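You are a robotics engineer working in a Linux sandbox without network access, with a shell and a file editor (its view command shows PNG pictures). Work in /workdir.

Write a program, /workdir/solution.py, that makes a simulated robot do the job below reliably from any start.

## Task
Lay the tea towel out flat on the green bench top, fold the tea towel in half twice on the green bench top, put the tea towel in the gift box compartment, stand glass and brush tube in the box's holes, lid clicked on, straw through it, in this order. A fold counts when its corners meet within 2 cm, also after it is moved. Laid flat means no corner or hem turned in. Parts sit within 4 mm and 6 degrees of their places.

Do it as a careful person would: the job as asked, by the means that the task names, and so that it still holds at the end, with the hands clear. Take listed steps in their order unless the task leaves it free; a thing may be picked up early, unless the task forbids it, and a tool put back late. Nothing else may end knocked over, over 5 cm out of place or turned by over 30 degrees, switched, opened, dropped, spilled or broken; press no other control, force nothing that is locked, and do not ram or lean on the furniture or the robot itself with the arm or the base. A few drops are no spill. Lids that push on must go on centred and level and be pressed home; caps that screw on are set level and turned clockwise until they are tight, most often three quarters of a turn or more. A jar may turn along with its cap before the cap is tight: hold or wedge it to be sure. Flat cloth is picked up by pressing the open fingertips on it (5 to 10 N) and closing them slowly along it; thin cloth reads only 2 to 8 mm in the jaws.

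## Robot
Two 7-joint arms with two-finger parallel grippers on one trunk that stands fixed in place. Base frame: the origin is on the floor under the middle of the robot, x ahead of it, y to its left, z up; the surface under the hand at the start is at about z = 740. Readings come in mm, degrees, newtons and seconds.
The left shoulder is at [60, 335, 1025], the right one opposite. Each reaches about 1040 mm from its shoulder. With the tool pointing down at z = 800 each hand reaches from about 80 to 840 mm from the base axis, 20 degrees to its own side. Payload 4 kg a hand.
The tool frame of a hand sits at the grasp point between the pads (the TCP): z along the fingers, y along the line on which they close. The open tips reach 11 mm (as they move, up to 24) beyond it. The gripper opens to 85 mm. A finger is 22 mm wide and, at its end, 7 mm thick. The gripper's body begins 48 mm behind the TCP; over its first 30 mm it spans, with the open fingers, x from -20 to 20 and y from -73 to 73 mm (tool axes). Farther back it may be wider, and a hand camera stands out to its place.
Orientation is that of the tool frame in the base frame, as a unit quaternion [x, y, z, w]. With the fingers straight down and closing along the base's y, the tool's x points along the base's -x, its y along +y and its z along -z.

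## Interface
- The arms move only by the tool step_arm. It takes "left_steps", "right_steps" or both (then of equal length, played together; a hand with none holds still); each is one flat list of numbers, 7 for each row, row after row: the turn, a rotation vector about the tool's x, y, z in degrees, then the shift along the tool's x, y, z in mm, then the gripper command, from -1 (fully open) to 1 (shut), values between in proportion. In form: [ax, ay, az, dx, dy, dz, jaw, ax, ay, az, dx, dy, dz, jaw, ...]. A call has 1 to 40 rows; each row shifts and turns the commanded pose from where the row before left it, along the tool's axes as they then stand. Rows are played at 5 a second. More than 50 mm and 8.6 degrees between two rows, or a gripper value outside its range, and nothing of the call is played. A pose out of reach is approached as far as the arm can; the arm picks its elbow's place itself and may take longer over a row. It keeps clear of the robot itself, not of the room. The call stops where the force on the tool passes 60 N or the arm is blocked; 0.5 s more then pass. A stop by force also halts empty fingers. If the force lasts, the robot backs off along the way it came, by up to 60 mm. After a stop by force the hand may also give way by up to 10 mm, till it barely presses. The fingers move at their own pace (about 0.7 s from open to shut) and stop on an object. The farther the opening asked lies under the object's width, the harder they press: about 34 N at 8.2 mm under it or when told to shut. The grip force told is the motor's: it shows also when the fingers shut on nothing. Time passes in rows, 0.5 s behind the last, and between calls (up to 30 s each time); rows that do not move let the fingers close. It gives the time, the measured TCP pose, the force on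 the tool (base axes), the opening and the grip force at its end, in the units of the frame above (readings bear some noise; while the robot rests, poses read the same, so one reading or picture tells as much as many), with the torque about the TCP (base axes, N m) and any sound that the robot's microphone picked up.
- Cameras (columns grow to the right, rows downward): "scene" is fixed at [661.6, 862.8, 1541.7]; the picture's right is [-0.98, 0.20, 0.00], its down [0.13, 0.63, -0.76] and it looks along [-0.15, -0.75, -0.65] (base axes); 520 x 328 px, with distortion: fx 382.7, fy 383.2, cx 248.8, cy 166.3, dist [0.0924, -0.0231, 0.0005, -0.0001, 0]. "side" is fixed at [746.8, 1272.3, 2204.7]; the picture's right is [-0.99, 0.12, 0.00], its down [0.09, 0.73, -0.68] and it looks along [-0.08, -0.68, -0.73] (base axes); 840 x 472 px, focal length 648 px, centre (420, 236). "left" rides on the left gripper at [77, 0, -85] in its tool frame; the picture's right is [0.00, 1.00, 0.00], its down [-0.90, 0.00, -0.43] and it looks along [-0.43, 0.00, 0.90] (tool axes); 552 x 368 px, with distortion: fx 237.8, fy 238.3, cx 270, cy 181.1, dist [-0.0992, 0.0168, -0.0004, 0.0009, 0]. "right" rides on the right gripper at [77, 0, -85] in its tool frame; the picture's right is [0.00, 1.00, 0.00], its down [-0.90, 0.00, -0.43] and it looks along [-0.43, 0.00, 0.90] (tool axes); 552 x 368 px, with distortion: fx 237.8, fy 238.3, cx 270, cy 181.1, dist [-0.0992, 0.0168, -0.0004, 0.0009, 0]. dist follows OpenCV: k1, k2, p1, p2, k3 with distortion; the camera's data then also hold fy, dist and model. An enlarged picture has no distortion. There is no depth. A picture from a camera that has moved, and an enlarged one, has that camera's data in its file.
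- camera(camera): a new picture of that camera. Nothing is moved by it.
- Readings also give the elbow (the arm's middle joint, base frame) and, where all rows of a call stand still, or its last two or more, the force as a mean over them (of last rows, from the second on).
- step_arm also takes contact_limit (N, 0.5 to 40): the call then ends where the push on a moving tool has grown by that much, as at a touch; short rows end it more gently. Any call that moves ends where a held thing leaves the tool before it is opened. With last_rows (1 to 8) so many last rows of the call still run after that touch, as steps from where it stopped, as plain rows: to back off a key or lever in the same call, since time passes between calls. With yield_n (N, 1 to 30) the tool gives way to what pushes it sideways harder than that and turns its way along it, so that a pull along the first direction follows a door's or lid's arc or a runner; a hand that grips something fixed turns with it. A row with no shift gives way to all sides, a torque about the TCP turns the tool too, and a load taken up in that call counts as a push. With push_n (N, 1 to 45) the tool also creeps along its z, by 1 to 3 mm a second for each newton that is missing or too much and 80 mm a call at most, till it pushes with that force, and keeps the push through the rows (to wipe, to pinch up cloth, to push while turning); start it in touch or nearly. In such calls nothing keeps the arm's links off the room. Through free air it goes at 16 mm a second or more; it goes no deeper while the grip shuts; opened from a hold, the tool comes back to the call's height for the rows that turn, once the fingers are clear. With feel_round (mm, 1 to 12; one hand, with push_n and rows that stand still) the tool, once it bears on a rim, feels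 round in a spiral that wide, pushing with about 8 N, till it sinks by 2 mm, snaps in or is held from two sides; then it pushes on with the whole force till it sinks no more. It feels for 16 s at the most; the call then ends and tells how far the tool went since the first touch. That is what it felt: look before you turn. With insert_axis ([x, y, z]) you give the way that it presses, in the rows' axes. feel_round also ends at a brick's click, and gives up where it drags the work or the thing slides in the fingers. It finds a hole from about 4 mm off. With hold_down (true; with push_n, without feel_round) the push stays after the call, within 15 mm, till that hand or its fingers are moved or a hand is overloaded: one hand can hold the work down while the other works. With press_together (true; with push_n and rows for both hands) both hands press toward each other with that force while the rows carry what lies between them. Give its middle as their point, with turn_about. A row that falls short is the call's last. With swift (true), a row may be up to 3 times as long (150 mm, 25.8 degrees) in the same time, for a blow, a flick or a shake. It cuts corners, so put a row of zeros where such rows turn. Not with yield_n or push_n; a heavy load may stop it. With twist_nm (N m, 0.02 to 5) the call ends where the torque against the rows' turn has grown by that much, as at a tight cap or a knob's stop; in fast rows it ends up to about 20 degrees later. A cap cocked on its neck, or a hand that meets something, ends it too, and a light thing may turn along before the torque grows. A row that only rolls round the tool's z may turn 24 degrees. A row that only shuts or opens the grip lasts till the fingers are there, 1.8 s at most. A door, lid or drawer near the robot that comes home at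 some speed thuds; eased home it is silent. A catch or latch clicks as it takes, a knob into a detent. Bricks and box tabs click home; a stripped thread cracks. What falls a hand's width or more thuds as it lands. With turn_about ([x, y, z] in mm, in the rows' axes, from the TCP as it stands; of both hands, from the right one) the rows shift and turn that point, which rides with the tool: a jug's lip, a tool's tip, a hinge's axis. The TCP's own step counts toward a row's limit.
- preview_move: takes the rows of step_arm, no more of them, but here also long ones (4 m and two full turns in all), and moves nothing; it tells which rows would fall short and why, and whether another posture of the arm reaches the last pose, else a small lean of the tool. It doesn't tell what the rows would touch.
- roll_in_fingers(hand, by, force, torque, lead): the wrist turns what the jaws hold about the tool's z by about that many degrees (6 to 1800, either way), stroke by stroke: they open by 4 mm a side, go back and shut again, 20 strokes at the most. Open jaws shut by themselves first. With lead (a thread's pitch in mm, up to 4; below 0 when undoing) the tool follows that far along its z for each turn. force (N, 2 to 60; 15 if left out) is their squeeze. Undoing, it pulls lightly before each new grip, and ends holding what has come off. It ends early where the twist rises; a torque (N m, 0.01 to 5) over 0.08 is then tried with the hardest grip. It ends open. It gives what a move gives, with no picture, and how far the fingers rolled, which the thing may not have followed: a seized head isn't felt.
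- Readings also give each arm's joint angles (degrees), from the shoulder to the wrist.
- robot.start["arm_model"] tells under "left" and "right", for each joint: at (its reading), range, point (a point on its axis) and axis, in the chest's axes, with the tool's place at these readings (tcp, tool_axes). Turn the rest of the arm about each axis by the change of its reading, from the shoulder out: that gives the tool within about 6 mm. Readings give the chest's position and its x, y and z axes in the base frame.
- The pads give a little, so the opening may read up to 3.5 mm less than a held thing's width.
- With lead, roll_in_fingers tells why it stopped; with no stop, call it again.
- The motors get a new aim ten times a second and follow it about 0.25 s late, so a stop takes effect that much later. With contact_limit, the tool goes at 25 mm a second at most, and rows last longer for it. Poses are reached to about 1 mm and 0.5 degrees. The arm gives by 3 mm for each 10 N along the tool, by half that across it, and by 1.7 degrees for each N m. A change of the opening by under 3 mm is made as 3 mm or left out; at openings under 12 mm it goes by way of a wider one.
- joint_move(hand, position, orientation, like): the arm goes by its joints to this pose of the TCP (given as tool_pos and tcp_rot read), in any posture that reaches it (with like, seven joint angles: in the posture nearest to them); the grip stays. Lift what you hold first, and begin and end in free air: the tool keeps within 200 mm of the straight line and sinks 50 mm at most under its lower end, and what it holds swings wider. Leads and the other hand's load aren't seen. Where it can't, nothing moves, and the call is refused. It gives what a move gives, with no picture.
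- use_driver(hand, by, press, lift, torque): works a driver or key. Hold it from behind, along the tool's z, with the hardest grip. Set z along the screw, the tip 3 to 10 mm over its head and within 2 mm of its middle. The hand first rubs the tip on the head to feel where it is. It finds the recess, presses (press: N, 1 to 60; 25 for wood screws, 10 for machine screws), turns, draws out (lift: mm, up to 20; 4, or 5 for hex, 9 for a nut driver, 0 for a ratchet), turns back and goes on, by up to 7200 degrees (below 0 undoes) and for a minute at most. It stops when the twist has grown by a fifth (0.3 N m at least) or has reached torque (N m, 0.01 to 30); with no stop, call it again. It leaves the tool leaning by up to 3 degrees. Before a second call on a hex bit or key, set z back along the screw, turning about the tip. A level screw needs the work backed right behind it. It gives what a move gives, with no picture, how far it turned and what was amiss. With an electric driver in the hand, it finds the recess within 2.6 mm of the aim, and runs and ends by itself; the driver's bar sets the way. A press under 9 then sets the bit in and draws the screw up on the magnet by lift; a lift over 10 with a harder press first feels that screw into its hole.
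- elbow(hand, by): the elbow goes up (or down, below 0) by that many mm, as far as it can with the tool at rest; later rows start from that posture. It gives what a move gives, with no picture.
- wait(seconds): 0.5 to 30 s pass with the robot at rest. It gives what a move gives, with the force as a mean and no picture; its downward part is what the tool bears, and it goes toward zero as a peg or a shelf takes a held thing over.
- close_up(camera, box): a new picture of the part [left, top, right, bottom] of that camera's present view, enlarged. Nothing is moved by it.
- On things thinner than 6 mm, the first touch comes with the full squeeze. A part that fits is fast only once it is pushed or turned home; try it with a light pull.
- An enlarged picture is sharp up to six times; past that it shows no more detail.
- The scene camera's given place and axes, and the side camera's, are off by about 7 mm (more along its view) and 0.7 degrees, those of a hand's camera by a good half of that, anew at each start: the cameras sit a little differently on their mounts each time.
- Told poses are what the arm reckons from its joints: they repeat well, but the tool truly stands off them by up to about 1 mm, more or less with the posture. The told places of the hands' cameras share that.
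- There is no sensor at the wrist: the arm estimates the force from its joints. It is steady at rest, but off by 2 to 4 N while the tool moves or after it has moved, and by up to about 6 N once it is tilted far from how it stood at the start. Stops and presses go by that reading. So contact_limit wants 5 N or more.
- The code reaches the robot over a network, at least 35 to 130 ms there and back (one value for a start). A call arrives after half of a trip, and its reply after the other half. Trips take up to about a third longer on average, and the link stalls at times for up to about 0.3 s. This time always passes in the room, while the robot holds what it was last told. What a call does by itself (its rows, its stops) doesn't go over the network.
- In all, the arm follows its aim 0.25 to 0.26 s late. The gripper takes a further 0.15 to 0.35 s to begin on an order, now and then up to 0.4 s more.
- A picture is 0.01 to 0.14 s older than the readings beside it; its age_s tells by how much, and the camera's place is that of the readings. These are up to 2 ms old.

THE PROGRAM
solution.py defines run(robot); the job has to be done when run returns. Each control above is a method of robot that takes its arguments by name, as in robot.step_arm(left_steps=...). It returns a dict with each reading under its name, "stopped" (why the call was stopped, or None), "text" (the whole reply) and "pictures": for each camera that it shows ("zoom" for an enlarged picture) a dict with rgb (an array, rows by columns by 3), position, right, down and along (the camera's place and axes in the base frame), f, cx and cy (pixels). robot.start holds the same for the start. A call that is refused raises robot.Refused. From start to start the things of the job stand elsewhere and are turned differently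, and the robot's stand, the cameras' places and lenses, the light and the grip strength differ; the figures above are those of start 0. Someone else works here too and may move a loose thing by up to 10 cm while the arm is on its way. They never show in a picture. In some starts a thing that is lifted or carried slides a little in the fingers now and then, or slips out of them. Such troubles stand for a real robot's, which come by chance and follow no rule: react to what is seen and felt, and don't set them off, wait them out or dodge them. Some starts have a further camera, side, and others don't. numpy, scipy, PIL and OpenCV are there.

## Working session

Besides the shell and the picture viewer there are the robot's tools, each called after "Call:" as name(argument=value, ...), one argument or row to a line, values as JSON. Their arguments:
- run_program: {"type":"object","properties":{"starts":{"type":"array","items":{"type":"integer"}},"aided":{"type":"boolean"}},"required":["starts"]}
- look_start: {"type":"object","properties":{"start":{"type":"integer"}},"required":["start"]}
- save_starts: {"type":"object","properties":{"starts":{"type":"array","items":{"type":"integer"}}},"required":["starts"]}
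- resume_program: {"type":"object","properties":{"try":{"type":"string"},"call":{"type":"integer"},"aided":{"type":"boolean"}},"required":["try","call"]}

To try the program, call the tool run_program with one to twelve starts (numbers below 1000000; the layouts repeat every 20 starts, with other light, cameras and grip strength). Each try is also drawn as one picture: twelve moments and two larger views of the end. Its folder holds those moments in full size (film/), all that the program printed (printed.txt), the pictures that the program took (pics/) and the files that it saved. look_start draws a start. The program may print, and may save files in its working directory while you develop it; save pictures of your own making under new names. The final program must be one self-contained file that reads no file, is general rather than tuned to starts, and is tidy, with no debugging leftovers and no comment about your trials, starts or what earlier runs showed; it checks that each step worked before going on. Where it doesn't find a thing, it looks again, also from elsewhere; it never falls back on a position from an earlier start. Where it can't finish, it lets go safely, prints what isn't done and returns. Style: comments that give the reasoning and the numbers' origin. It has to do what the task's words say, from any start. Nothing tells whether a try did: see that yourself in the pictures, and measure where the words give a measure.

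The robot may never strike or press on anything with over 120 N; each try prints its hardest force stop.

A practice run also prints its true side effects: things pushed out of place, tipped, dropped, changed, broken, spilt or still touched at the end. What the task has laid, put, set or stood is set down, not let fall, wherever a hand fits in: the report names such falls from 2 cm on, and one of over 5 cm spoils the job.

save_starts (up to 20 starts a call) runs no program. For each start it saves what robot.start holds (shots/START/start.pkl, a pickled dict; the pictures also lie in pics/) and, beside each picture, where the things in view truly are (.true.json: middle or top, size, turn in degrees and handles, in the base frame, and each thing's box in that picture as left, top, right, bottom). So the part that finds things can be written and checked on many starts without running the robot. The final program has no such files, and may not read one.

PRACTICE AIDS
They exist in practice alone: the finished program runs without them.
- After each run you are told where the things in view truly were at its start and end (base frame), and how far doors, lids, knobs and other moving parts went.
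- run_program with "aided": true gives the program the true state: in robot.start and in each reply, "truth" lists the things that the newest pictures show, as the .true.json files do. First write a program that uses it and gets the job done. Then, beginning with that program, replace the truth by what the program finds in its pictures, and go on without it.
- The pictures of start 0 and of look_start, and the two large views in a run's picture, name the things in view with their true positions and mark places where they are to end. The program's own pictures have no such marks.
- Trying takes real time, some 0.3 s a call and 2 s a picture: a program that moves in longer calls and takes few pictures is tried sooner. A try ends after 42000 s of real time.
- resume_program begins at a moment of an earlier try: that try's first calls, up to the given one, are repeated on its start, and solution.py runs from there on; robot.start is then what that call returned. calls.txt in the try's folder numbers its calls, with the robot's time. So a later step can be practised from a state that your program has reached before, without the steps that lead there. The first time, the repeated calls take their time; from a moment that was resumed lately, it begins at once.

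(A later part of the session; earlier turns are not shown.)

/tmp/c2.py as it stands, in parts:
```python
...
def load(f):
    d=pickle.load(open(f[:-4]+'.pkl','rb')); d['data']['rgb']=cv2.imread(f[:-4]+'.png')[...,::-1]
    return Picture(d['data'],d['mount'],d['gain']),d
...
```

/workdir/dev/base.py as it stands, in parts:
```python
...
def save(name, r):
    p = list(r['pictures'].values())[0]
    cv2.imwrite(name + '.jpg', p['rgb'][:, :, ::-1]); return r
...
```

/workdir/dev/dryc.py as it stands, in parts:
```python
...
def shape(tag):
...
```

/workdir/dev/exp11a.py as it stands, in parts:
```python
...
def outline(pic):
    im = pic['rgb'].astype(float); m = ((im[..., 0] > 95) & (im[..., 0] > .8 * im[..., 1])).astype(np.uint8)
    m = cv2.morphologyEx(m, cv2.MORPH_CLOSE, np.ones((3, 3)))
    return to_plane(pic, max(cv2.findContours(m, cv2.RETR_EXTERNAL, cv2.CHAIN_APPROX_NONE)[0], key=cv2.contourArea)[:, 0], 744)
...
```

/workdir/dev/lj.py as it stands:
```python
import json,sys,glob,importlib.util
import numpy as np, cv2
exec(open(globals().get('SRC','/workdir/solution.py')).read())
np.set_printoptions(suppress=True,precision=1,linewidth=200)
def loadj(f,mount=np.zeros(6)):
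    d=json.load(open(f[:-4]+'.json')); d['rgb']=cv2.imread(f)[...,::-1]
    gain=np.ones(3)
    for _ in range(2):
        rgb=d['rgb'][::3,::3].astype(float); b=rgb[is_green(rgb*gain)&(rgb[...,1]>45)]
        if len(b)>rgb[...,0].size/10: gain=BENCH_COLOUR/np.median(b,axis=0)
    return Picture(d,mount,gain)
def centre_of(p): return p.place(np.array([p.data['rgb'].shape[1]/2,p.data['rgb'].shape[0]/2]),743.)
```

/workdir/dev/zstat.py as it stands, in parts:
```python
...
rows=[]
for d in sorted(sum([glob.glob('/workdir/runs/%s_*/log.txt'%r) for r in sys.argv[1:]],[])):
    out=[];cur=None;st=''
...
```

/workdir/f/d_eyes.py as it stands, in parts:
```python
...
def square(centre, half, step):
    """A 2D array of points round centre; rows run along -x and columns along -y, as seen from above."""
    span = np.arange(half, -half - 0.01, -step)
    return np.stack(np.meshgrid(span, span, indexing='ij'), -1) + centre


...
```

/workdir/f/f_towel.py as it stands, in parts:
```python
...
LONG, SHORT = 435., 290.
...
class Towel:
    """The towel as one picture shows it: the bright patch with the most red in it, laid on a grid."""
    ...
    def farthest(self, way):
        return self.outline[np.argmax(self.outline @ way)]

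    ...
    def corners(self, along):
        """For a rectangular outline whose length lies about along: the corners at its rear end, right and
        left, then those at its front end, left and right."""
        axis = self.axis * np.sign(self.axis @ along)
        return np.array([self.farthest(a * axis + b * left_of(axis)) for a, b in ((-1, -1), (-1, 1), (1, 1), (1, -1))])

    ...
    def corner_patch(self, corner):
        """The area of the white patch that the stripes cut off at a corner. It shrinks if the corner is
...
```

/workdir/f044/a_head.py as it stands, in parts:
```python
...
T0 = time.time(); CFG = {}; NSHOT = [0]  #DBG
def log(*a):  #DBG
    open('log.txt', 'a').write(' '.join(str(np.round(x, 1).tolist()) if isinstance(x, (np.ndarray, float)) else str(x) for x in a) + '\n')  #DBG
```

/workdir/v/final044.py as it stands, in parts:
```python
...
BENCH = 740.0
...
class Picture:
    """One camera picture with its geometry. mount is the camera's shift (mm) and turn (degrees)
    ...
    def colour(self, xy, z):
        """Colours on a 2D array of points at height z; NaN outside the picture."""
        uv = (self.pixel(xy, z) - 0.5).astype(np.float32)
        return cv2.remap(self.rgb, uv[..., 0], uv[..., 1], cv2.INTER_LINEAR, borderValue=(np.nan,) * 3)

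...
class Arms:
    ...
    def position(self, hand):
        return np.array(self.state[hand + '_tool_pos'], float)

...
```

View /tmp/c1.png

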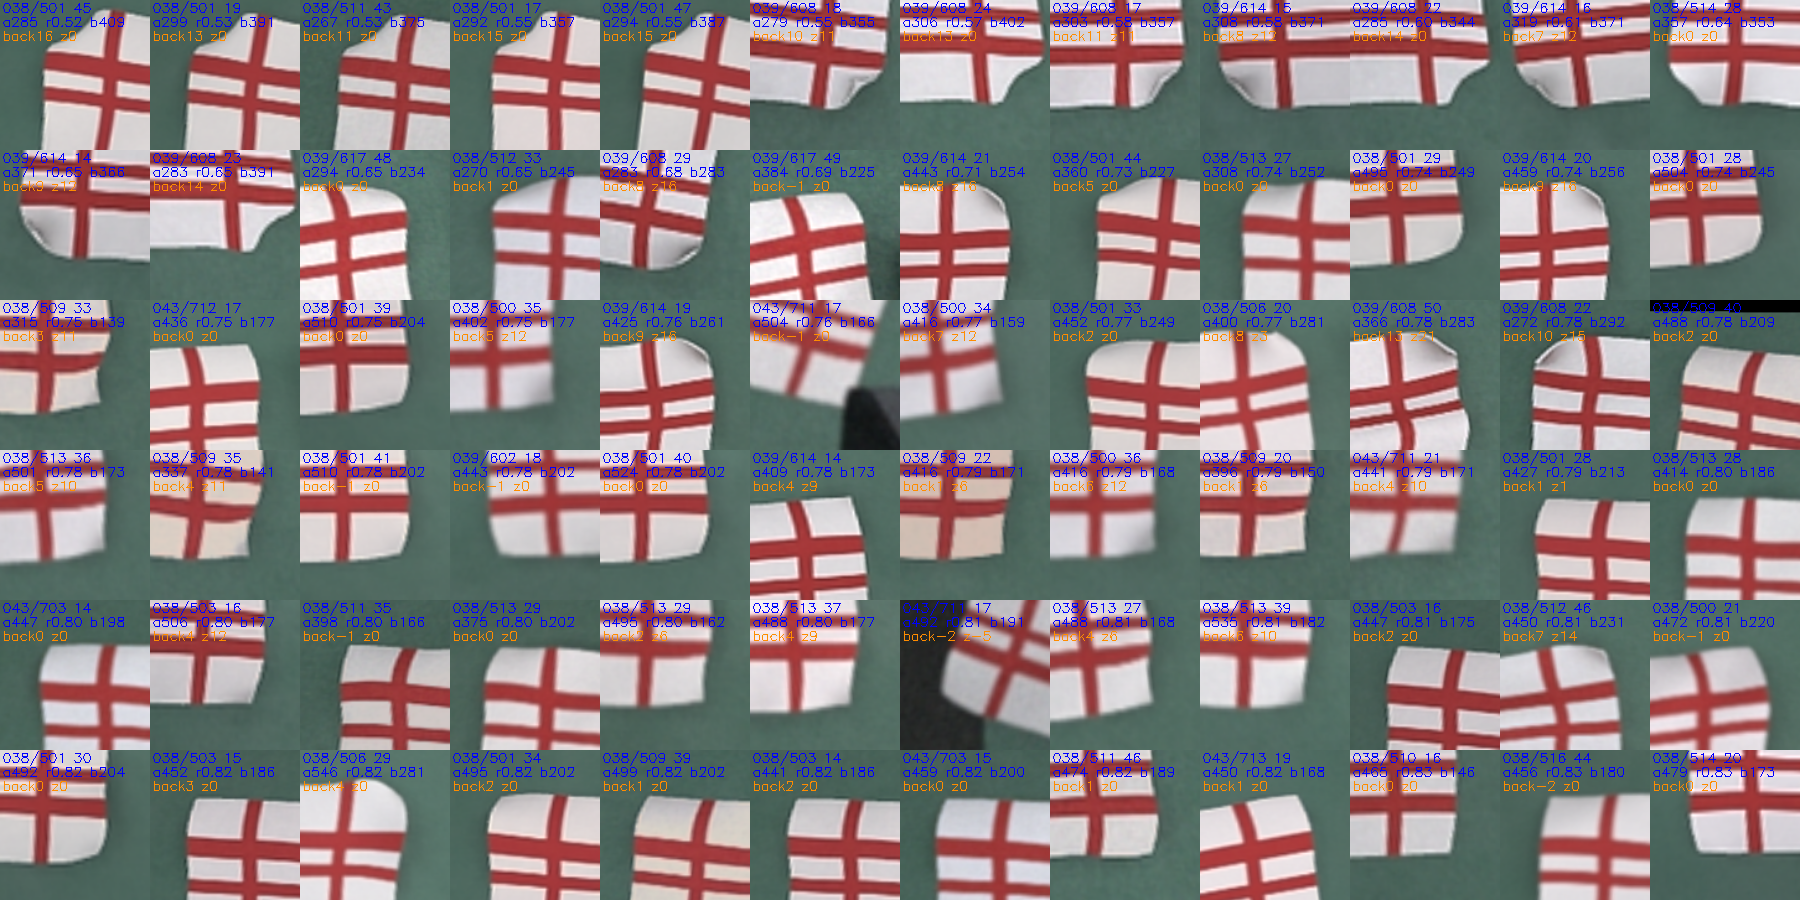

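```bash
cd /workdir && python3 - <<'E'
import pickle,numpy as np
o=pickle.load(open('/tmp/corners.pkl','rb'))
b=np.array([r['blunt'] for r in o]); a=np.array([r['area'] for r in o])
print(np.percentile(b,[5,25,50,75,90,95]))
for r in sorted(o,key=lambda r:-r['blunt']):
    if r['area']>340 and r['blunt']>205: print(r['f'].split('/')[3][:3],r['f'].split('/')[3][-3:],r['f'].split('/')[4][1:3],r['i'],int(r['area']),int(r['blunt']),round(r['depth']/r['across'],2),int(r['back']),r['z'],end=' | ')
E
echo; for r in runs/039_* runs/042_* runs/043_*; do echo "== $r"; grep -E "^(FOLD1|  far|FOLD2|  beyond|BOX|FAILED)" $r/log.txt | cut -c1-210; done 2>/dev/null | head -170
```

```text
[105.75 126.   146.25 166.5  191.25 226.35]
039 614 14 2 371 366 0.65 9 12.0 | 038 514 28 2 357 353 0.64 0 0.0 | 039 608 50 0 366 283 0.78 13 21.0 | 038 506 20 0 400 281 0.77 8 3.0 | 038 506 29 0 546 281 0.82 4 0.0 | 038 507 50 3 373 267 1.14 12 17.0 | 039 614 19 0 425 261 0.76 9 16.0 | 039 614 20 0 459 256 0.74 9 16.0 | 039 614 21 0 443 254 0.71 8 16.0 | 038 501 29 1 495 249 0.74 0 0.0 | 038 501 33 3 452 249 0.77 2 0.0 | 038 501 28 1 504 245 0.74 0 0.0 | 038 512 46 0 450 231 0.81 7 14.0 | 038 501 44 3 360 227 0.73 5 0.0 | 039 617 49 0 384 225 0.69 -1 0.0 | 038 500 21 0 472 220 0.81 -1 0.0 | 038 511 46 3 414 218 0.83 0 0.0 | 038 501 28 3 427 213 0.79 1 1.0 | 038 509 40 3 488 209 0.78 2 0.0 | 039 612 17 3 355 207 0.92 6 10.0 | 
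== runs/039_start601
FOLD1 444 153 [435, 147, 443, 149] patches [621, 551] [[-1.0, -3.0, -1.0], [6.0, 11.0, 15.0]]
  far [449.0, 708.5] 450.5 goal [428.5, 646.5] [[450, 708, 743], [447, 709, 742], [320, 712, 865], [337, 698, 851]]
FOLD2 219 151 patch 580 side 1 ['max', 23, 'xy', 12, [[6, 0, 2], [3, 2, 1], [-3, 2, 23], [-5, -4, 5]]]
BOX ['max', 16, 'xy', 14, [[2, 6, 7], [0, 6, 6], [-2, -4, 18], [0, -8, 9]]]
== runs/039_start602
FOLD1 445 155 [437, 123, 444, 147] patches [483, 589] [[1.0, 5.0, -3.0], [3.0, -12.0, 1.0]]
  far [454.0, 704.0] 452.5 goal [430.5, 642.0] [[456, 705, 744], [444, 701, 744], [329, 703, 866], [316, 703, 860]]
FOLD2 216 153 patch 825 side 1 ['max', 22, 'xy', 17, [[8, 1, 2], [-2, -1, 3], [2, 0, 11], [-8, 0, 16]]]
BOX ['max', 23, 'xy', 20, [[-8, 6, 7], [0, 0, 8], [0, 0, 11], [8, -6, 18]]]
== runs/039_start604
FAILED the towel slipped out of the fingers ['fold_once', 'go']
FOLD1 445 157 [442, 123, 441, 149] patches [585, 571] [[0.0, -1.0, 5.0], [1.0, 0.0, -5.0]]
  far [504.5, 568.5] 504.5 goal [482.5, 630.5] [[504, 569, 746], [505, 569, 741], [373, 565, 866], [384, 569, 863]]
FOLD2 220 151 patch 562 side -1 ['max', 10, 'xy', 5, [[0, 1, 4], [2, 1, 1], [-2, -2, 10], [0, -1, 6]]]
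BOX ['max', 11, 'xy', 8, [[-1, -2, 9], [-4, -2, 5], [3, 2, 12], [1, 1, 10]]]
== runs/039_start606
FOLD1 446 154 [432, 146, 444, 147] patches [616, 630] [[0.0, 4.0, -2.0], [2.0, -9.0, 10.0]]
  far [454.5, 562.5] 454.5 goal [432.5, 624.5] [[453, 561, 745], [450, 560, 743], [323, 569, 871], [348, 587, 858]]
FOLD2 220 150 patch 528 side -1 ['max', 10, 'xy', 7, [[1, -2, 4], [-2, -2, 2], [0, 0, 11], [1, 4, 5]]]
BOX ['max', 10, 'xy', 7, [[-2, 1, 8], [-2, 3, 7], [2, -1, 15], [2, -3, 9]]]
== runs/039_start608
FOLD1 444 156 [429, 146, 443, 147] patches [438, 526] [[2.0, -3.0, -12.0], [2.0, 1.0, 1.0]]
  far [452.0, 722.0] 452.0 goal [430.0, 660.0] [[452, 720, 747], [451, 716, 748], [310, 709, 869], [286, 673, 853]]
FOLD2 216 151 patch 675 side 1 ['max', 40, 'xy', 29, [[6, 6, 6], [8, 3, 7], [0, 6, 8], [-14, -14, 33]]]
BOX ['max', 41, 'xy', 39, [[-10, 7, 15], [-6, 9, 16], [-6, 0, 15], [22, -17, 26]]]
== runs/039_start609
FOLD1 446 154 [437, 148, 440, 150] patches [661, 564] [[-3.0, -1.0, -1.0], [0.0, 6.0, 0.0]]
  far [452.5, 571.5] 452.5 goal [430.5, 633.5] [[328, 570, 867], [327, 569, 865], [451, 572, 746], [445, 572, 746]]
FOLD2 217 156 patch 591 side -1 ['max', 15, 'xy', 15, [[6, 3, 5], [2, -2, 8], [0, -1, 3], [-8, -1, 4]]]
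BOX ['max', 9, 'xy', 9, [[-5, -2, 11], [2, 0, 12], [-1, 2, 9], [4, 0, 9]]]
== runs/039_start610
FOLD1 444 154 [438, 147, 435, 140] patches [666, 576] [[-4.0, -2.0, -1.0], [3.0, 8.0, 2.0]]
  far [447.0, 576.0] 448.5 goal [426.5, 638.0] [[332, 574, 868], [328, 572, 865], [450, 576, 741], [442, 579, 743]]
FOLD2 220 155 patch 582 side -1 ['max', 12, 'xy', 12, [[6, 3, 4], [0, -1, 8], [0, -2, 1], [-6, 1, 3]]]
BOX ['max', 13, 'xy', 11, [[-4, -4, 14], [3, 0, 13], [-3, 6, 8], [3, -2, 11]]]
== runs/039_start612
FOLD1 441 157 [431, 147, 440, 146] patches [600, 477] [[0.0, -2.0, -6.0], [0.0, 1.0, 3.0]]
  far [452.5, 571.5] 454.0 goal [432.0, 633.5] [[328, 571, 861], [325, 573, 858], [455, 572, 741], [453, 573, 743]]
FOLD2 215 151 patch 501 side -1 ['max', 19, 'xy', 11, [[0, 1, 13], [-6, 1, 16], [4, -1, 1], [2, 0, 3]]]
BOX ['max', 18, 'xy', 13, [[2, 0, 14], [7, 2, 17], [-6, 0, 5], [-3, -1, 9]]]
== runs/039_start613
FOLD1 448 153 [443, 126, 446, 149] patches [573, 645] [[1.0, 5.0, -4.0], [9.0, -11.0, 15.0]]
  far [455.0, 567.0] 455.0 goal [433.0, 629.0] [[454, 567, 745], [450, 568, 741], [332, 570, 863], [345, 587, 851]]
FOLD2 219 151 patch 549 side -1 ['max', 25, 'xy', 25, [[8, -2, 5], [4, -2, 1], [2, -8, 9], [-14, 12, 4]]]
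BOX ['max', 27, 'xy', 27, [[-6, 5, 9], [-6, 5, 5], [2, 6, 14], [10, -16, 8]]]
== runs/039_start614
FOLD1 445 154 [434, 149, 440, 146] patches [488, 510] [[1.0, -4.0, 6.0], [2.0, -1.0, -7.0]]
  far [452.5, 561.0] 452.5 goal [430.5, 623.0] [[316, 566, 869], [327, 568, 862], [450, 563, 748], [450, 564, 741]]
FOLD2 219 154 patch 558 side -1 ['max', 14, 'xy', 8, [[-2, -4, 12], [-2, -2, 3], [2, 2, 3], [2, 4, 1]]]
BOX ['max', 14, 'xy', 9, [[1, 4, 16], [2, 4, 7], [-1, -4, 7], [-2, -4, 5]]]
== runs/039_start617
FAILED the towel slipped out of the fingers ['lay_flat', 'open_up', 'lay', 'go']
FOLD1 445 153 [435, 147, 441, 146] patches [553, 524] [[-4.0, -3.0, -1.0], [2.0, 8.0, 4.0]]
  far [465.0, 576.0] 463.5 goal [441.5, 638.0] [[465, 573, 744], [450, 572, 749], [319, 578, 866], [197, 589, 712]]
FOLD2 241 186 patch 0 side -1 ['max', 177, 'xy', 177, [[46, 2, 4], [31, 0, 9], [48, 18, 7], [-125, -20, 1]]]
FAILED the second fold is askew ['fold_again']
FOLD1 446 153 [435, 149, 443, 149] patches [573, 634] [[3.0, 6.0, -2.0], [5.0, -5.0, 12.0]]
  far [450.0, 567.0] 450.0 goal [428.0, 629.0] [[448, 568, 749], [443, 571, 746], [317, 567, 870], [345, 584, 858]]
FOLD2 221 152 patch 567 side -1 ['max', 15, 'xy', 8, [[1, 0, 2], [-4, 1, 1], [0, -2, 15], [4, 2, 3]]]
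BOX ['max', 10, 'xy', 4, [[0, -1, 7], [1, -2, 6], [1, 1, 16], [-1, 1, 9]]]
== runs/039_start619
FOLD1 448 153 [434, 147, 447, 146] patches [618, 481] [[0.0, -6.0, -2.0], [0.0, 8.0, 0.0]]
  far [456.5, 571.5] 456.5 goal [434.5, 633.5] [[454, 572, 745], [446, 573, 745], [331, 568, 870], [327, 571, 865]]
FOLD2 223 153 patch 688 side -1 ['max', 16, 'xy', 16, [[0, 0, 3], [-8, 0, 4], [8, 1, 3], [1, 0, 10]]]
BOX ['max', 15, 'xy', 15, [[-2, 1, 8], [8, 0, 8], [-8, -1, 9], [2, -1, 13]]]
== runs/042_start602
== runs/042_start604
== runs/042_start607
== runs/042_start610
== runs/042_start615
== runs/042_start618
== runs/043_start700
FOLD1 443 154 [434, 144, 443, 147] patches [643, 564] [[-2.0, -3.0, -1.0], [2.0, 6.0, 2.0]]
  far [453.5, 570.0] 453.5 goal [433.5, 632.0] [[323, 569, 868], [321, 569, 863], [455, 567, 741], [449, 569, 743]]
FOLD2 216 153 patch 632 side -1 ['max', 8, 'xy', 7, [[3, 2, 3], [-2, 2, 6], [2, -2, 1], [-4, 0, 3]]]
  beyond [-1.5, -2.0]
BOX ['max', 13, 'xy', 11, [[-2, -3, 7], [4, -3, 11], [-4, 5, 5], [2, 2, 7]]]
== runs/043_start702
FOLD1 444 156 [438, 148, 443, 146] patches [481, 531] [[-6.0, 3.0, 3.0], [-1.0, -1.0, -2.0]]
  far [456.0, 713.0] 454.5 goal [434.5, 651.0] [[321, 706, 867], [322, 713, 864], [455, 713, 747], [453, 714, 745]]
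FOLD2 216 151 patch 726 side 1 ['max', 8, 'xy', 7, [[-1, -4, 7], [-1, 0, 6], [2, 2, 4], [0, 3, 3]]]
  beyond [-3.0, 0.5]
BOX ['max', 13, 'xy', 12, [[6, 0, 11], [2, -1, 10], [-2, 1, 8], [-6, 0, 7]]]
== runs/043_start703
FOLD1 443 155 [428, 147, 440, 147] patches [720, 497] [[0.0, -3.0, -2.0], [3.0, 8.0, 2.0]]
  far [449.0, 564.0] 450.5 goal [430.5, 626.0] [[322, 569, 867], [317, 573, 869], [451, 560, 741], [436, 564, 743]]
FOLD2 215 155 patch 576 side -1 ['max', 16, 'xy', 16, [[4, 1, 5], [2, 2, 7], [4, -3, 1], [-10, 1, 3]]]
  beyond [0.0, -0.5]
BOX ['max', 15, 'xy', 15, [[0, -2, 9], [2, -3, 11], [-8, 3, 5], [6, 1, 7]]]
== runs/043_start705
FOLD1 444 154 [434, 147, 441, 147] patches [587, 675] [[-2.0, 2.0, -1.0], [3.0, -6.0, 6.0]]
FAILED the arm does not reach its aim ['fold_again', 'strip_to_edge', 'slide', 'move']
FOLD1 444 154 [432, 147, 443, 147] patches [481, 555] [[1.0, -4.0, 2.0], [2.0, 2.0, -4.0]]
  far [449.5, 564.0] 451.0 goal [431.0, 626.0] [[327, 568, 867], [327, 569, 862], [452, 566, 746], [450, 567, 741]]
FOLD2 217 152 patch 576 side -1 ['max', 10, 'xy', 6, [[-1, -2, 10], [-2, -1, 9], [3, 2, 2], [1, 2, 1]]]
  beyond [-1.5, -3.5]
BOX ['max', 14, 'xy', 7, [[3, 1, 18], [3, 0, 16], [-3, -1, 9], [-4, 0, 6]]]
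== runs/043_start707
FOLD1 446 154 [435, 146, 441, 144] patches [531, 504] [[-3.0, -3.0, -1.0], [1.0, 4.0, 4.0]]
  far [453.0, 567.0] 453.0 goal [433.0, 629.0] [[452, 569, 747], [447, 570, 751], [325, 568, 867], [320, 566, 864]]
FOLD2 216 155 patch 666 side -1 ['max', 8, 'xy', 8, [[2, 0, 3], [-3, 0, 6], [3, 3, 9], [-3, -2, 9]]]
  beyond [1.5, 4.0]
BOX ['max', 13, 'xy', 11, [[-6, 0, 6], [2, 0, 10], [-2, -2, 12], [5, 2, 12]]]
== runs/043_start708
FOLD1 446 156 [434, 146, 446, 147] patches [724, 605] [[-2.0, -5.0, -1.0], [2.0, 10.0, 1.0]]
  far [449.5, 726.5] 449.5 goal [429.5, 664.5] [[449, 727, 744], [445, 729, 743], [321, 715, 868], [320, 714, 860]]
FOLD2 218 153 patch 582 side 1 ['max', 12, 'xy', 12, [[6, -2, 3], [2, 0, 1], [0, 2, 5], [-6, 0, 4]]]
  beyond [-1.5, -1.0]
BOX ['max', 14, 'xy', 14, [[2, 6, 7], [-1, 6, 5], [-2, -5, 12], [1, -8, 8]]]
== runs/043_start710
FOLD1 448 154 [438, 143, 447, 147] patches [515, 546] [[0.0, 5.0, -7.0], [2.0, -6.0, 1.0]]
  far [455.5, 555.0] 455.5 goal [435.5, 617.0] [[322, 571, 865], [324, 573, 867], [452, 556, 748], [447, 555, 741]]
FOLD2 220 150 patch 564 side -1 ['max', 10, 'xy', 6, [[0, 0, 10], [2, 2, 9], [1, 0, 7], [-3, -2, 1]]]
  beyond [-1.5, -0.5]
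BOX ['max', 23, 'xy', 14, [[-2, 2, 23], [-3, 1, 21], [-3, 2, 21], [9, -6, 5]]]
== runs/043_start711
FOLD1 444 156 [434, 147, 442, 147] patches [535, 497] [[-1.0, -2.0, -1.0], [4.0, 10.0, 10.0]]
  far [455.0, 573.0] 453.5 goal [433.5, 635.0] [[454, 569, 743], [438, 575, 754], [328, 571, 869], [326, 571, 865]]
FOLD2 222 152 patch 760 side -1 ['max', 13, 'xy', 13, [[1, -3, 3], [-6, -1, 6], [6, 3, 8], [0, 1, 9]]]
  beyond [6.0, 2.5]
BOX ['max', 11, 'xy', 11, [[-4, 4, 8], [4, 4, 11], [-2, -6, 13], [4, -2, 13]]]
== runs/043_start712
FOLD1 444 155 [431, 146, 438, 147] patches [612, 645] [[-4.0, 3.0, 0.0], [3.0, -8.0, 2.0]]
  far [450.0, 568.5] 454.5 goal [434.5, 630.5] [[453, 574, 746], [449, 570, 745], [339, 573, 863], [338, 575, 857]]
FOLD2 220 151 patch 490 side -1 ['max', 8, 'xy', 8, [[2, 4, 5], [-2, 0, 2], [2, -4, 6], [-2, -2, 5]]]
  beyond [3.0, -3.5]
BOX ['max', 7, 'xy', 7, [[-2, -4, 8], [-3, 0, 6], [1, 2, 10], [3, 2, 9]]]
== runs/043_start713
FOLD1 446 157 [428, 146, 441, 149] patches [573, 607] [[-2.0, 4.0, -1.0], [0.0, -5.0, 1.0]]
  far [452.0, 576.0] 455.0 goal [435.0, 638.0] [[453, 573, 742], [449, 571, 741], [322, 570, 868], [334, 574, 863]]
FOLD2 222 155 patch 699 side -1 ['max', 15, 'xy', 12, [[0, -3, 2], [-4, -5, 1], [2, 3, 11], [2, 5, 10]]]
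  beyond [1.5, -2.0]
BOX ['max', 17, 'xy', 15, [[2, 4, 6], [4, 7, 5], [-2, -4, 15], [-3, -6, 14]]]
== runs/043_start715
FAILED the towel does not lie flat ['lay_flat']
== runs/043_start718
FOLD1 443 155 [431, 129, 441, 147] patches [504, 506] [[-2.0, -1.0, -5.0], [-1.0, 3.0, 5.0]]
  far [448.0, 570.0] 448.0 goal [428.0, 632.0] [[450, 569, 741], [445, 569, 745], [328, 571, 867], [314, 569, 867]]
FOLD2 216 151 patch 675 side -1 ['max', 11, 'xy', 6, [[2, -1, 1], [0, 0, 3], [2, 1, 4], [-4, -1, 10]]]
  beyond [0.0, -2.0]
BOX ['max', 16, 'xy', 10, [[-5, 0, 5], [0, 1, 11], [1, -2, 13], [5, 2, 17]]]
```

```bash
cd /workdir && cat > /tmp/c4.py <<'E'
exec(open('/workdir/dev/lj.py').read())
P='/workdir/runs/044_start809/pics/%s_zoom.png'
ims=[]
for n,c,z in (('283',(450,620),744),('290',(430,620),747),('296',(400,630),750),('303',(290,640),748),('311',(250,640),748),('329',(500,90),752)):
    p=loadj(P%n); c=np.array(c,float)
    if n=='283': c=np.array([580.,630])
    im=np.nan_to_num(p.colour(square(c,110,0.4),z)).clip(0,255).astype(np.uint8)[...,::-1].copy()
    for k in range(0,551,50):
        cv2.line(im,(k,0),(k,6),(0,255,255)); cv2.line(im,(0,k),(6,k),(0,255,255))
    cv2.putText(im,n+str(c),(10,24),0,0.6,(0,255,255),1); ims.append(im)
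cv2.imwrite('/tmp/c1.png',np.vstack([np.hstack(ims[:3]),np.hstack(ims[3:])]))
E
python3 /tmp/c4.py
```

```text
(no output)
```

View /tmp/c1.png

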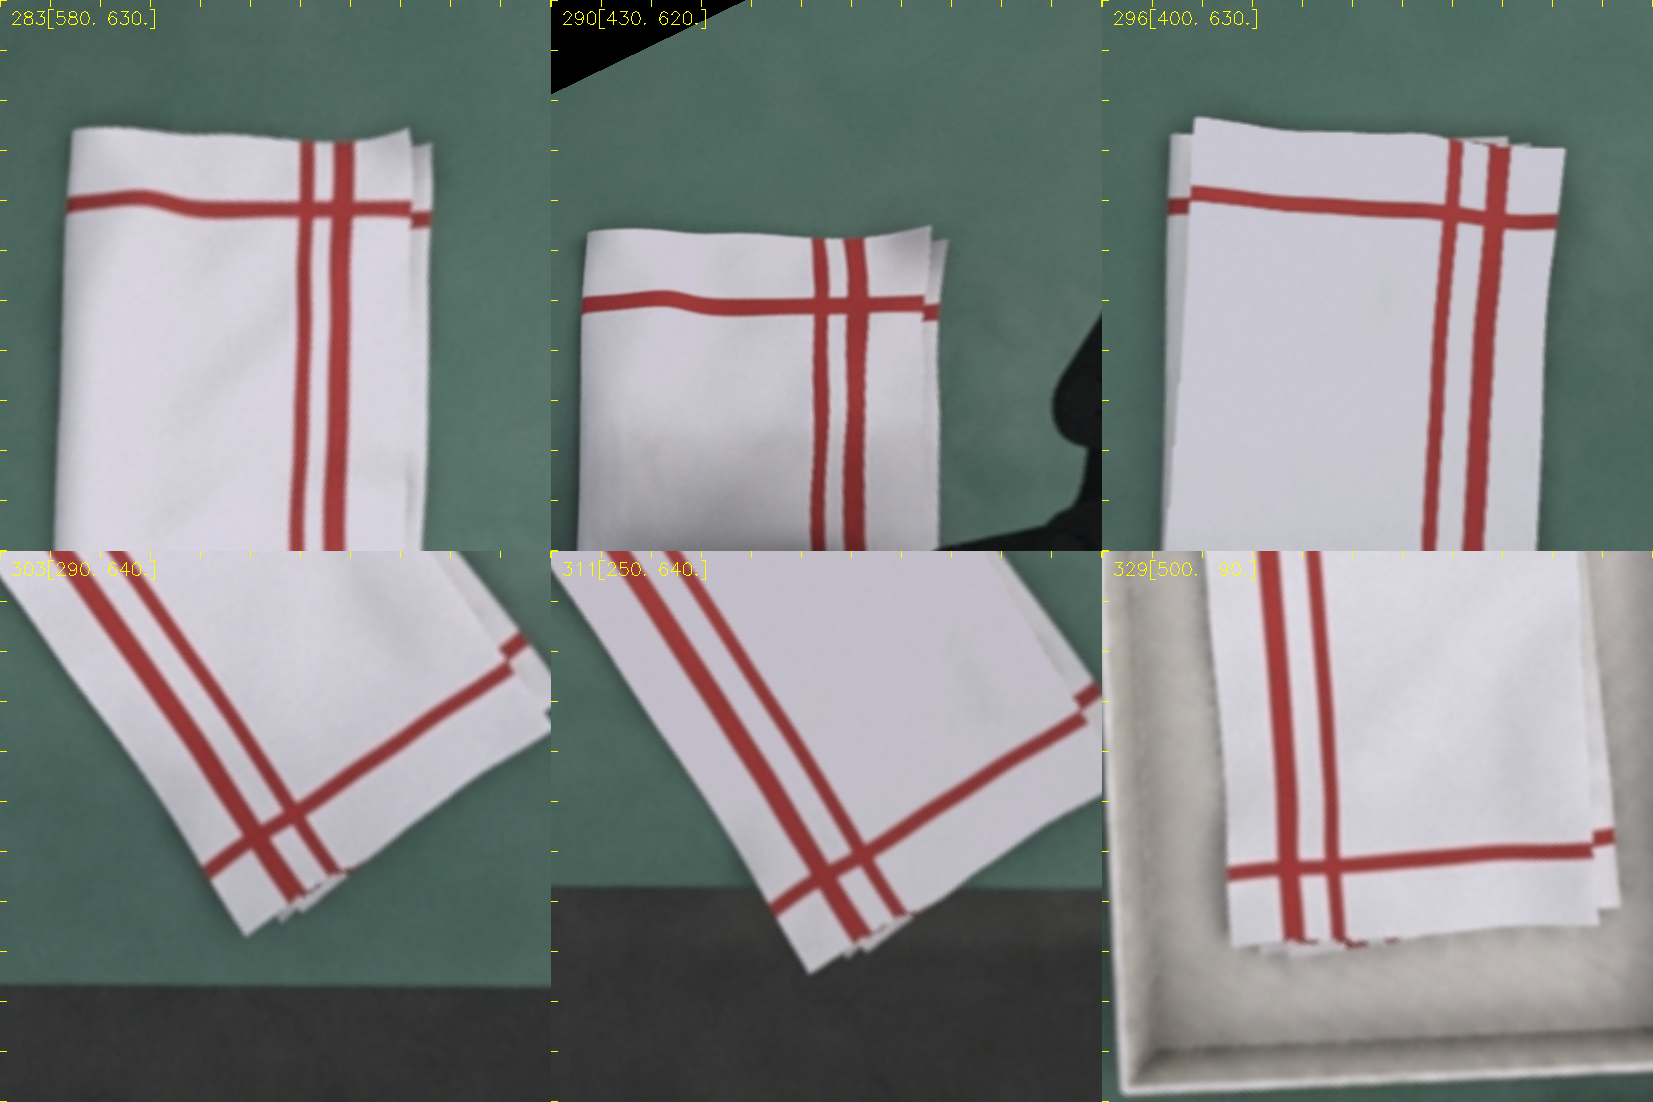

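```bash
cd /workdir && cat > /tmp/c5.py <<'E'
exec(open('/workdir/dev/lj.py').read())
import os,pickle,re
def load(f):
    d=pickle.load(open(f[:-4]+'.pkl','rb')); d['data']['rgb']=cv2.imread(f[:-4]+'.png')[...,::-1]
    return Picture(d['data'],d['mount'],d['gain']),d
def across(t,x0,x1):
    ys=t.outline[(t.outline[:,0]>x0)&(t.outline[:,0]<x1),1]; m=(ys.min()+ys.max())/2
    return np.median(ys[ys<m]),np.median(ys[ys>m])
R=[]
for run in sorted(glob.glob('/workdir/runs/039_*')+glob.glob('/workdir/runs/043_*')):
    fs=sorted(glob.glob(run+'/s*.png'),key=lambda f:int(re.search(r'/s(\d+)_',f).group(1)))
    far=[i for i,f in enumerate(fs) if f.endswith('_far.png')]
    if not far: continue
    i=far[-1]; L=open(run+'/log.txt').read()
    side=int(re.findall(r'FOLD2 .*side (-?1)',L)[-1]); edge=275 if int(run[-3:])%20==4 else 225
    p,d=load(fs[i-1]); t=Towel(p,centre_of(p),edge-50); T0=np.array(d['truth']['tea towel']['own_corners'])
    c=t.corners(X)[:2][int(side>0)]; lo,hi=across(t,edge+5,edge+35)
    at=np.array([edge-6,c[1]-62*side]); near=np.argsort(T0[:,0])[:2]; farI=np.argsort(T0[:,0])[2:]
    p,d=load(fs[i]); r=Towel(p,at+215*X,at[0]+175,z=BENCH+7); T1=np.array(d['truth']['tea towel']['own_corners'])
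    c2=r.farthest(X+side*Y); lo2,hi2=across(r,c2[0]-45,c2[0]-15)
    f2=[f for f in fs[i:] if f.endswith('f2corner.png')][0]; T2=np.array(load(f2)[1]['truth']['tea towel']['own_corners'])
    true=side*(T2[near,1].mean()-T2[farI,1].mean())
    hem=lambda l,h:h if side>0 else l; cre=lambda l,h:l if side>0 else h
    row=[side*(hem(lo,hi)-c[1]),hi-lo,side*(T0[near,1].mean()-c[1]),side*(hem(lo2,hi2)-c2[1]),hi2-lo2,side*(T1[farI,1].mean()-c2[1]),true,abs(np.diff(T2[near,1]))[0],abs(np.diff(T2[farI,1]))[0]]
    R.append(row); print(run[-12:],side,np.array(row))
R=np.array(R); np.save('/tmp/R.npy',R)
t=R[:,6]
for name,pred in (('now',0*t),('hem',R[:,0]-R[:,3]),('centre',R[:,0]-R[:,1]/2-R[:,3]+R[:,4]/2),('crease',R[:,0]-R[:,1]-R[:,3]+R[:,4]),('truth',R[:,2]-R[:,5])):
    e=t-pred; print(name,'mean %.1f sd %.1f max %.1f'%(e.mean(),e.std(),abs(e-e.mean()).max()))
# 809
P='/workdir/runs/044_start809/pics/%s_zoom.png'; side=-1; edge=225
p=loadj(P%283); t=Towel(p,centre_of(p),edge-50); c=t.corners(X)[:2][0]; lo,hi=across(t,edge+5,edge+35); print('809',c,lo,hi)
at=np.array([edge-6,c[1]-62*side]); r=Towel(loadj(P%290),at+215*X,at[0]+175,z=BENCH+7); c2=r.farthest(X+side*Y); print(c2,across(r,c2[0]-45,c2[0]-15))
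E
python3 /tmp/c5.py
```

```text
039_start601 1 [  4.5 148.5  -0.2   0.  144.   -0.2  -2.    6.    2. ]
039_start602 1 [  3.  147.    1.1   0.  144.   -1.4   0.    0.    2. ]
039_start604 -1 [  1.5 150.    2.8  -0.  145.5  -0.7   2.5   1.    0. ]
039_start606 -1 [  2.2 149.2  -1.7  -0.  147.    2.3  -4.    3.    1. ]
039_start608 1 [  0.  147.   -3.6   0.  145.5  -3.6  -8.5  20.    3. ]
039_start609 -1 [  1.5 148.5  -0.5  -0.  145.5  -1.5  -1.5   5.    0. ]
039_start610 -1 [  1.5 148.5   0.6  -0.  145.5  -0.9  -1.5   4.    3. ]
039_start612 -1 [  1.5 148.5  -0.8  -0.  145.5   0.2  -1.5   0.    1. ]
039_start613 -1 [  7.5 148.5   1.6   1.5 144.   -0.4  -4.   19.    1. ]
039_start614 -1 [  6.  150.    3.2  -4.5 145.5  -2.3   6.    1.    1. ]
039_start617 -1 [  1.5 148.5   0.   -1.5 147.   -1.5   0.5   4.    1. ]
039_start619 -1 [  1.5 148.5   2.1  -0.  145.5  -0.9  -0.5   1.    0. ]
043_start700 -1 [  1.5 148.5  -0.8   1.5 145.5   2.2  -3.    0.    2. ]
043_start702 1 [  0.  147.   -1.5   0.  142.5   1.   -4.5   4.    1. ]
043_start703 -1 [  3.  150.    0.3   1.5 147.    2.8  -2.5   1.    4. ]
043_start705 -1 [  3.  148.5   2.1  -1.5 147.   -1.9   3.5   1.    0. ]
043_start707 -1 [  1.5 148.5   1.5   3.  148.5  -1.5  -0.5   5.    0. ]
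043_start708 1 [  4.5 150.    3.7   1.5 145.5   0.7   2.    2.    2. ]
043_start710 -1 [  3.  148.5  -0.5  -0.  148.5  -0.5  -2.    2.    2. ]
043_start711 -1 [  1.5 148.5   0.8  -0.  145.5  -1.7  -4.    2.    2. ]
043_start712 -1 [  4.5 148.5   2.8   1.5 147.   -2.7   5.    2.    4. ]
043_start713 -1 [ -0.  148.5  -2.    4.5 147.    4.   -8.    2.    2. ]
043_start718 -1 [  3.  147.    1.7   1.5 141.    0.7  -0.5   2.    1. ]
now mean -1.3 sd 3.5 max 7.3
hem mean -3.4 sd 2.8 max 6.6
centre mean -1.9 sd 2.8 max 5.8
crease mean -0.5 sd 3.0 max 6.5
truth mean -2.2 sd 2.2 max 6.3
809 [206.  582.2] 573.1703423255332 721.6703423255332
[444.5 572.2] (np.float64(575.1703423255332), np.float64(717.6703423255332))
```

```bash
cd /workdir && cat > /tmp/c6.py <<'E'
exec(open('/workdir/dev/lj.py').read())
import os
run=sys.argv[1]; ims=[]
for f in sorted(glob.glob(run+'/pics/*_zoom.png'))[8:]:
    p=loadj(f)
    if p.data['rgb'].shape[0]==p.data['rgb'].shape[1]: continue
    c=centre_of(p); t=Towel(p,c,225)
    if not t.seen: continue
    im=np.nan_to_num(p.colour(square(np.array([480.,520.]),330,3.3),743.)).clip(0,255).astype(np.uint8)[...,::-1].copy()
    cv2.putText(im,os.path.basename(f)[:3]+' %.2f'%(t.area/LONG/SHORT),(3,14),0,0.5,(0,255,255),1); ims.append(im[20:185].copy()); cv2.putText(ims[-1],os.path.basename(f)[:3]+' %.2f'%(t.area/LONG/SHORT),(3,14),0,0.5,(0,255,255),1)
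ims+= [0*ims[0]]*(-len(ims)%10)
cv2.imwrite('/tmp/c1.png',np.vstack([np.hstack(ims[k:k+10]) for k in range(0,len(ims),10)]))
E
python3 /tmp/c6.py runs/044_start806
```

```text
(no output)
```

View /tmp/c1.png

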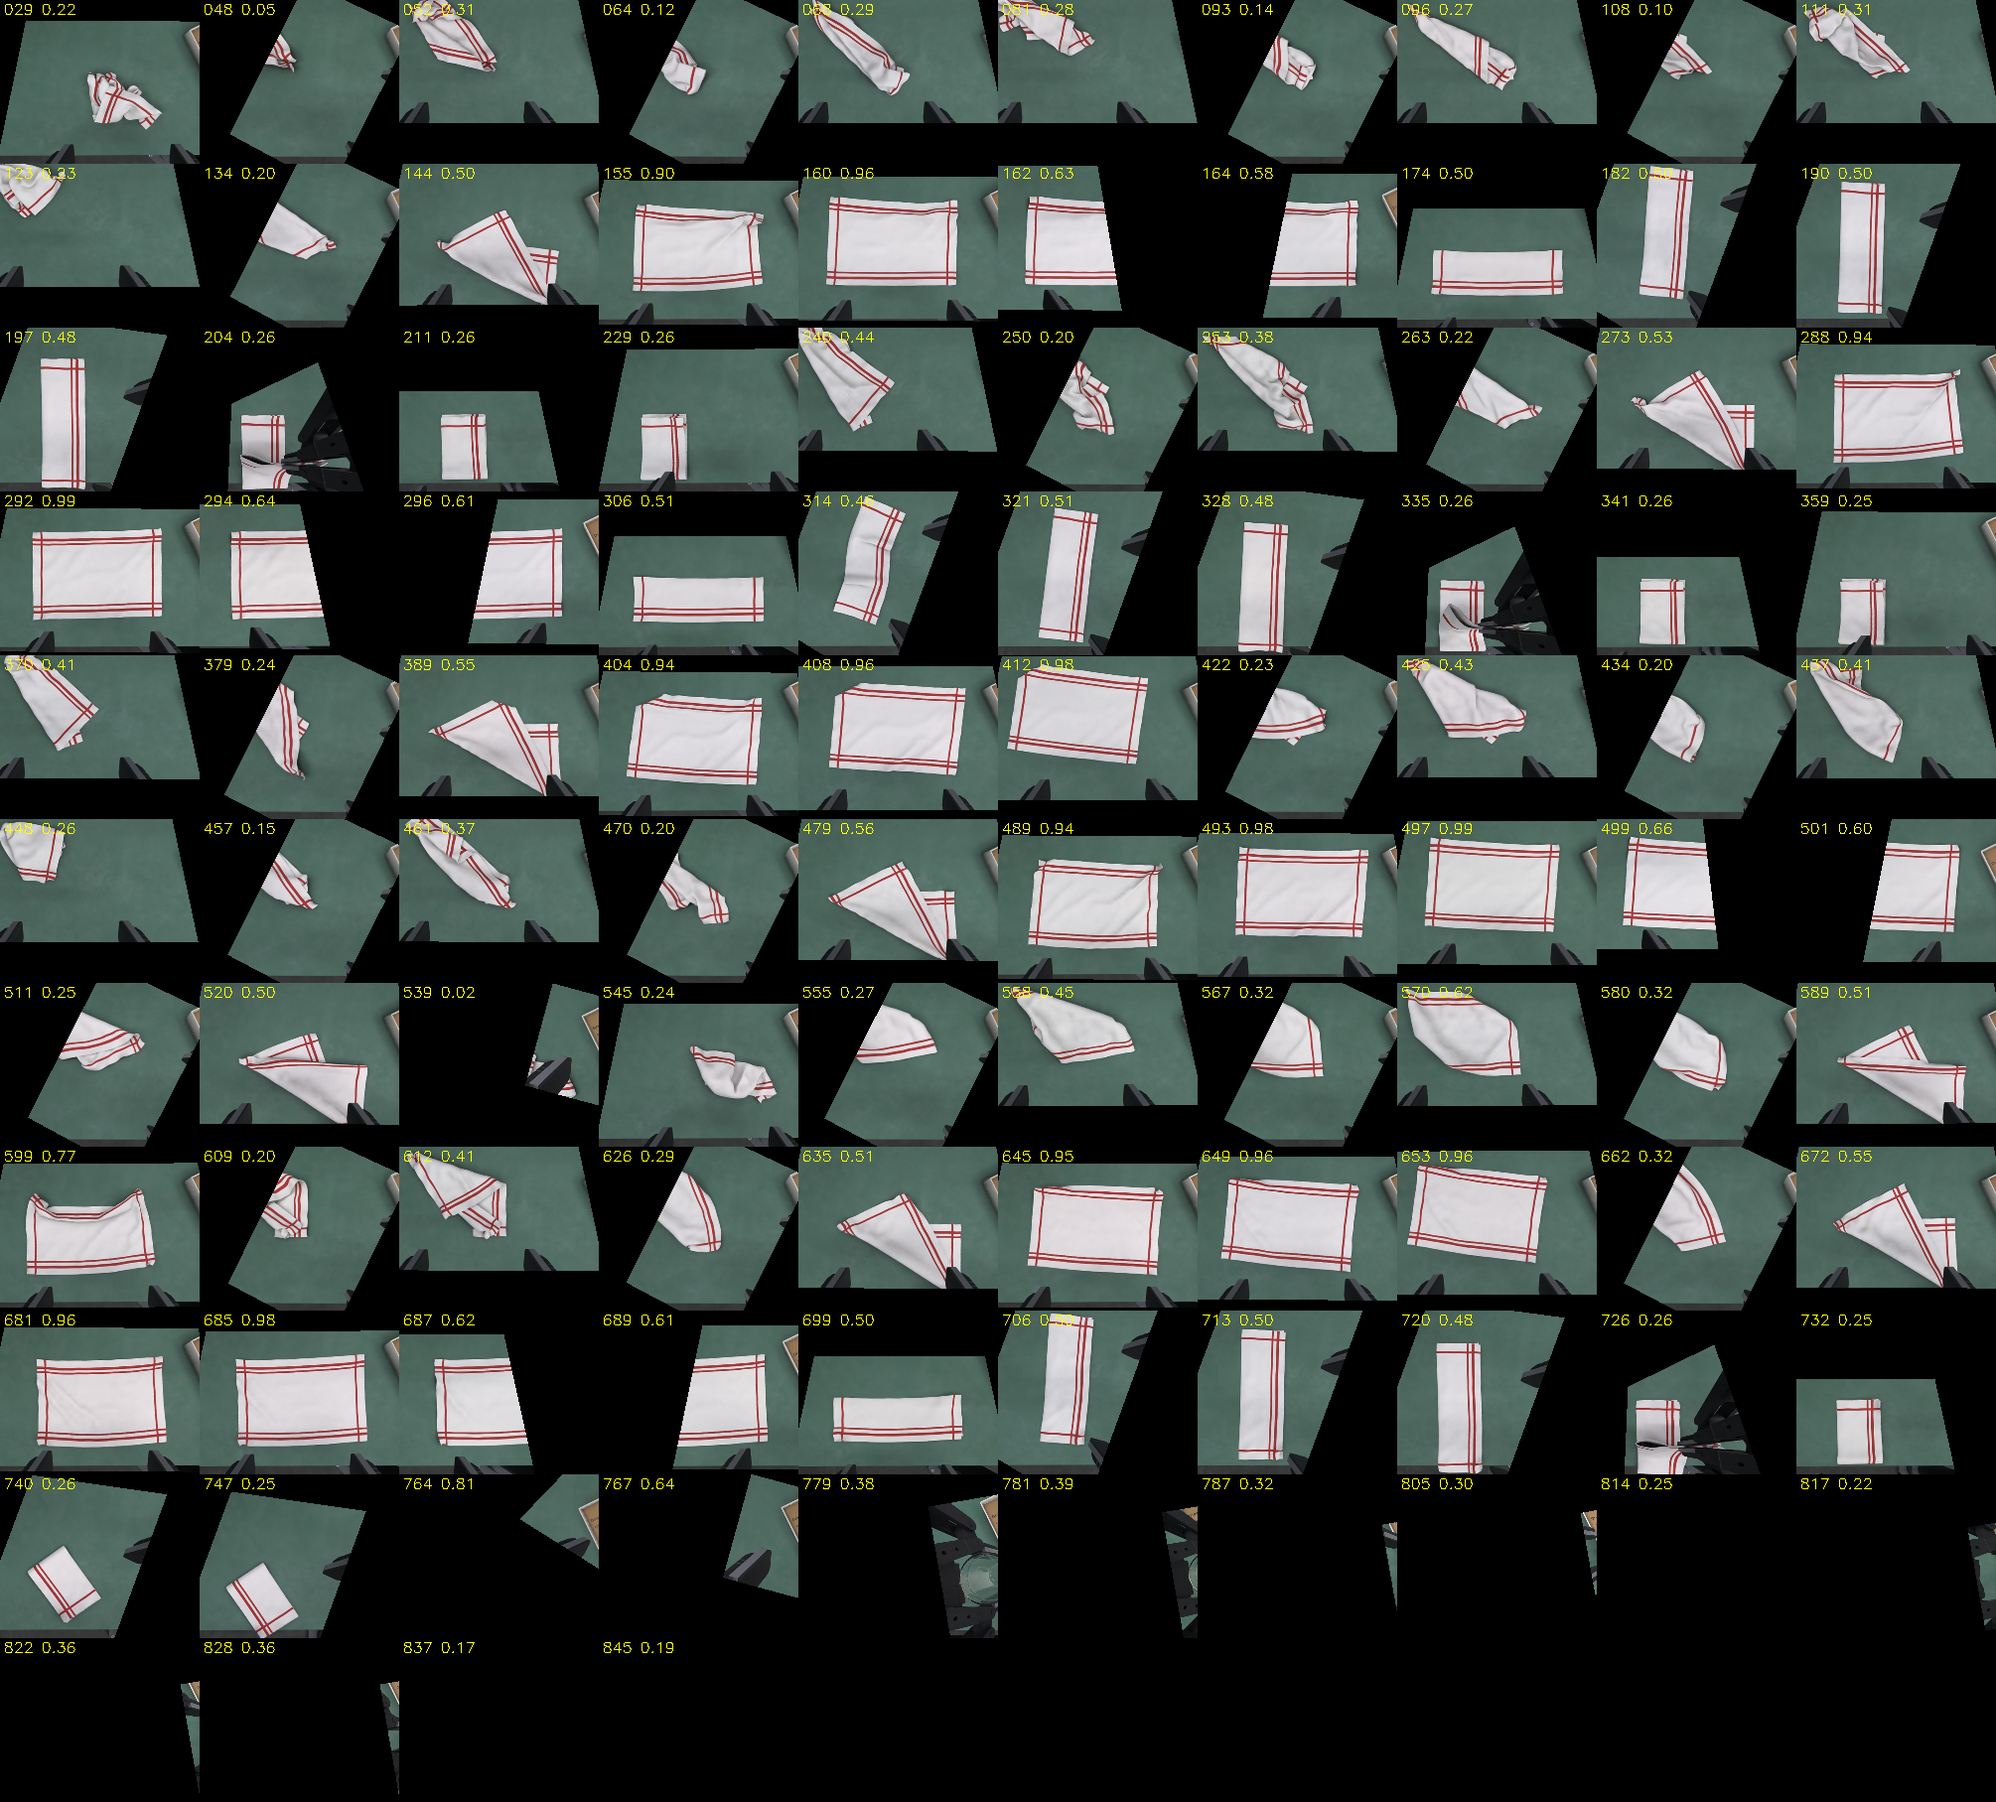

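```bash
cd /workdir && cat > /tmp/c7.py <<'E'
exec(open('/workdir/dev/lj.py').read())
import os
ims=[]
for run in sorted(glob.glob('/workdir/runs/%s_*'%sys.argv[1])):
    fs=sorted(glob.glob(run+'/pics/*_zoom.png'),key=lambda f:int(os.path.basename(f).split('_')[0]))[8:]
    side=1 if int(run[-3:])%20 in (1,2,8) else -1; edge=275 if int(run[-3:])%20==4 else 225
    for i,f in enumerate(fs[:-1]):
        p=loadj(f)
        if p.data['rgb'].shape[0]!=p.data['rgb'].shape[1] or p.position[1]<450: continue
        q=loadj(fs[i+1]); t=Towel(q,centre_of(q),edge,z=750)
        if not t.seen or not 0.2<t.area/LONG/SHORT<0.35: continue
        r=Towel(p,np.array([edge+209,640.]),edge+169,z=747); c=r.farthest(X+side*Y)
        o=t.farthest(X+side*Y)
        im=np.nan_to_num(q.colour(square(o-[45,side*70],90,0.5),750.)).clip(0,255).astype(np.uint8)[...,::-1].copy()[:250]
        cv2.putText(im,'%s %s L%d W%d p%d'%(run[-3:],os.path.basename(fs[i+1])[:3],t.long,t.wide,t.corner_patch(o)),(3,16),0,0.55,(0,255,255),1)
        cv2.putText(im,str(o-c),(3,36),0,0.55,(0,255,255),1); ims.append(im)
ims+= [0*ims[0]]*(-len(ims)%5)
cv2.imwrite('/tmp/c1.png',np.vstack([np.hstack(ims[k:k+5]) for k in range(0,len(ims),5)]))
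E
python3 /tmp/c7.py 044
```

```text
Traceback (most recent call last):
  File "/tmp/c7.py", line 17, in <module>
    ims+= [0*ims[0]]*(-len(ims)%5)
             ~~~^^^
IndexError: list index out of range
```

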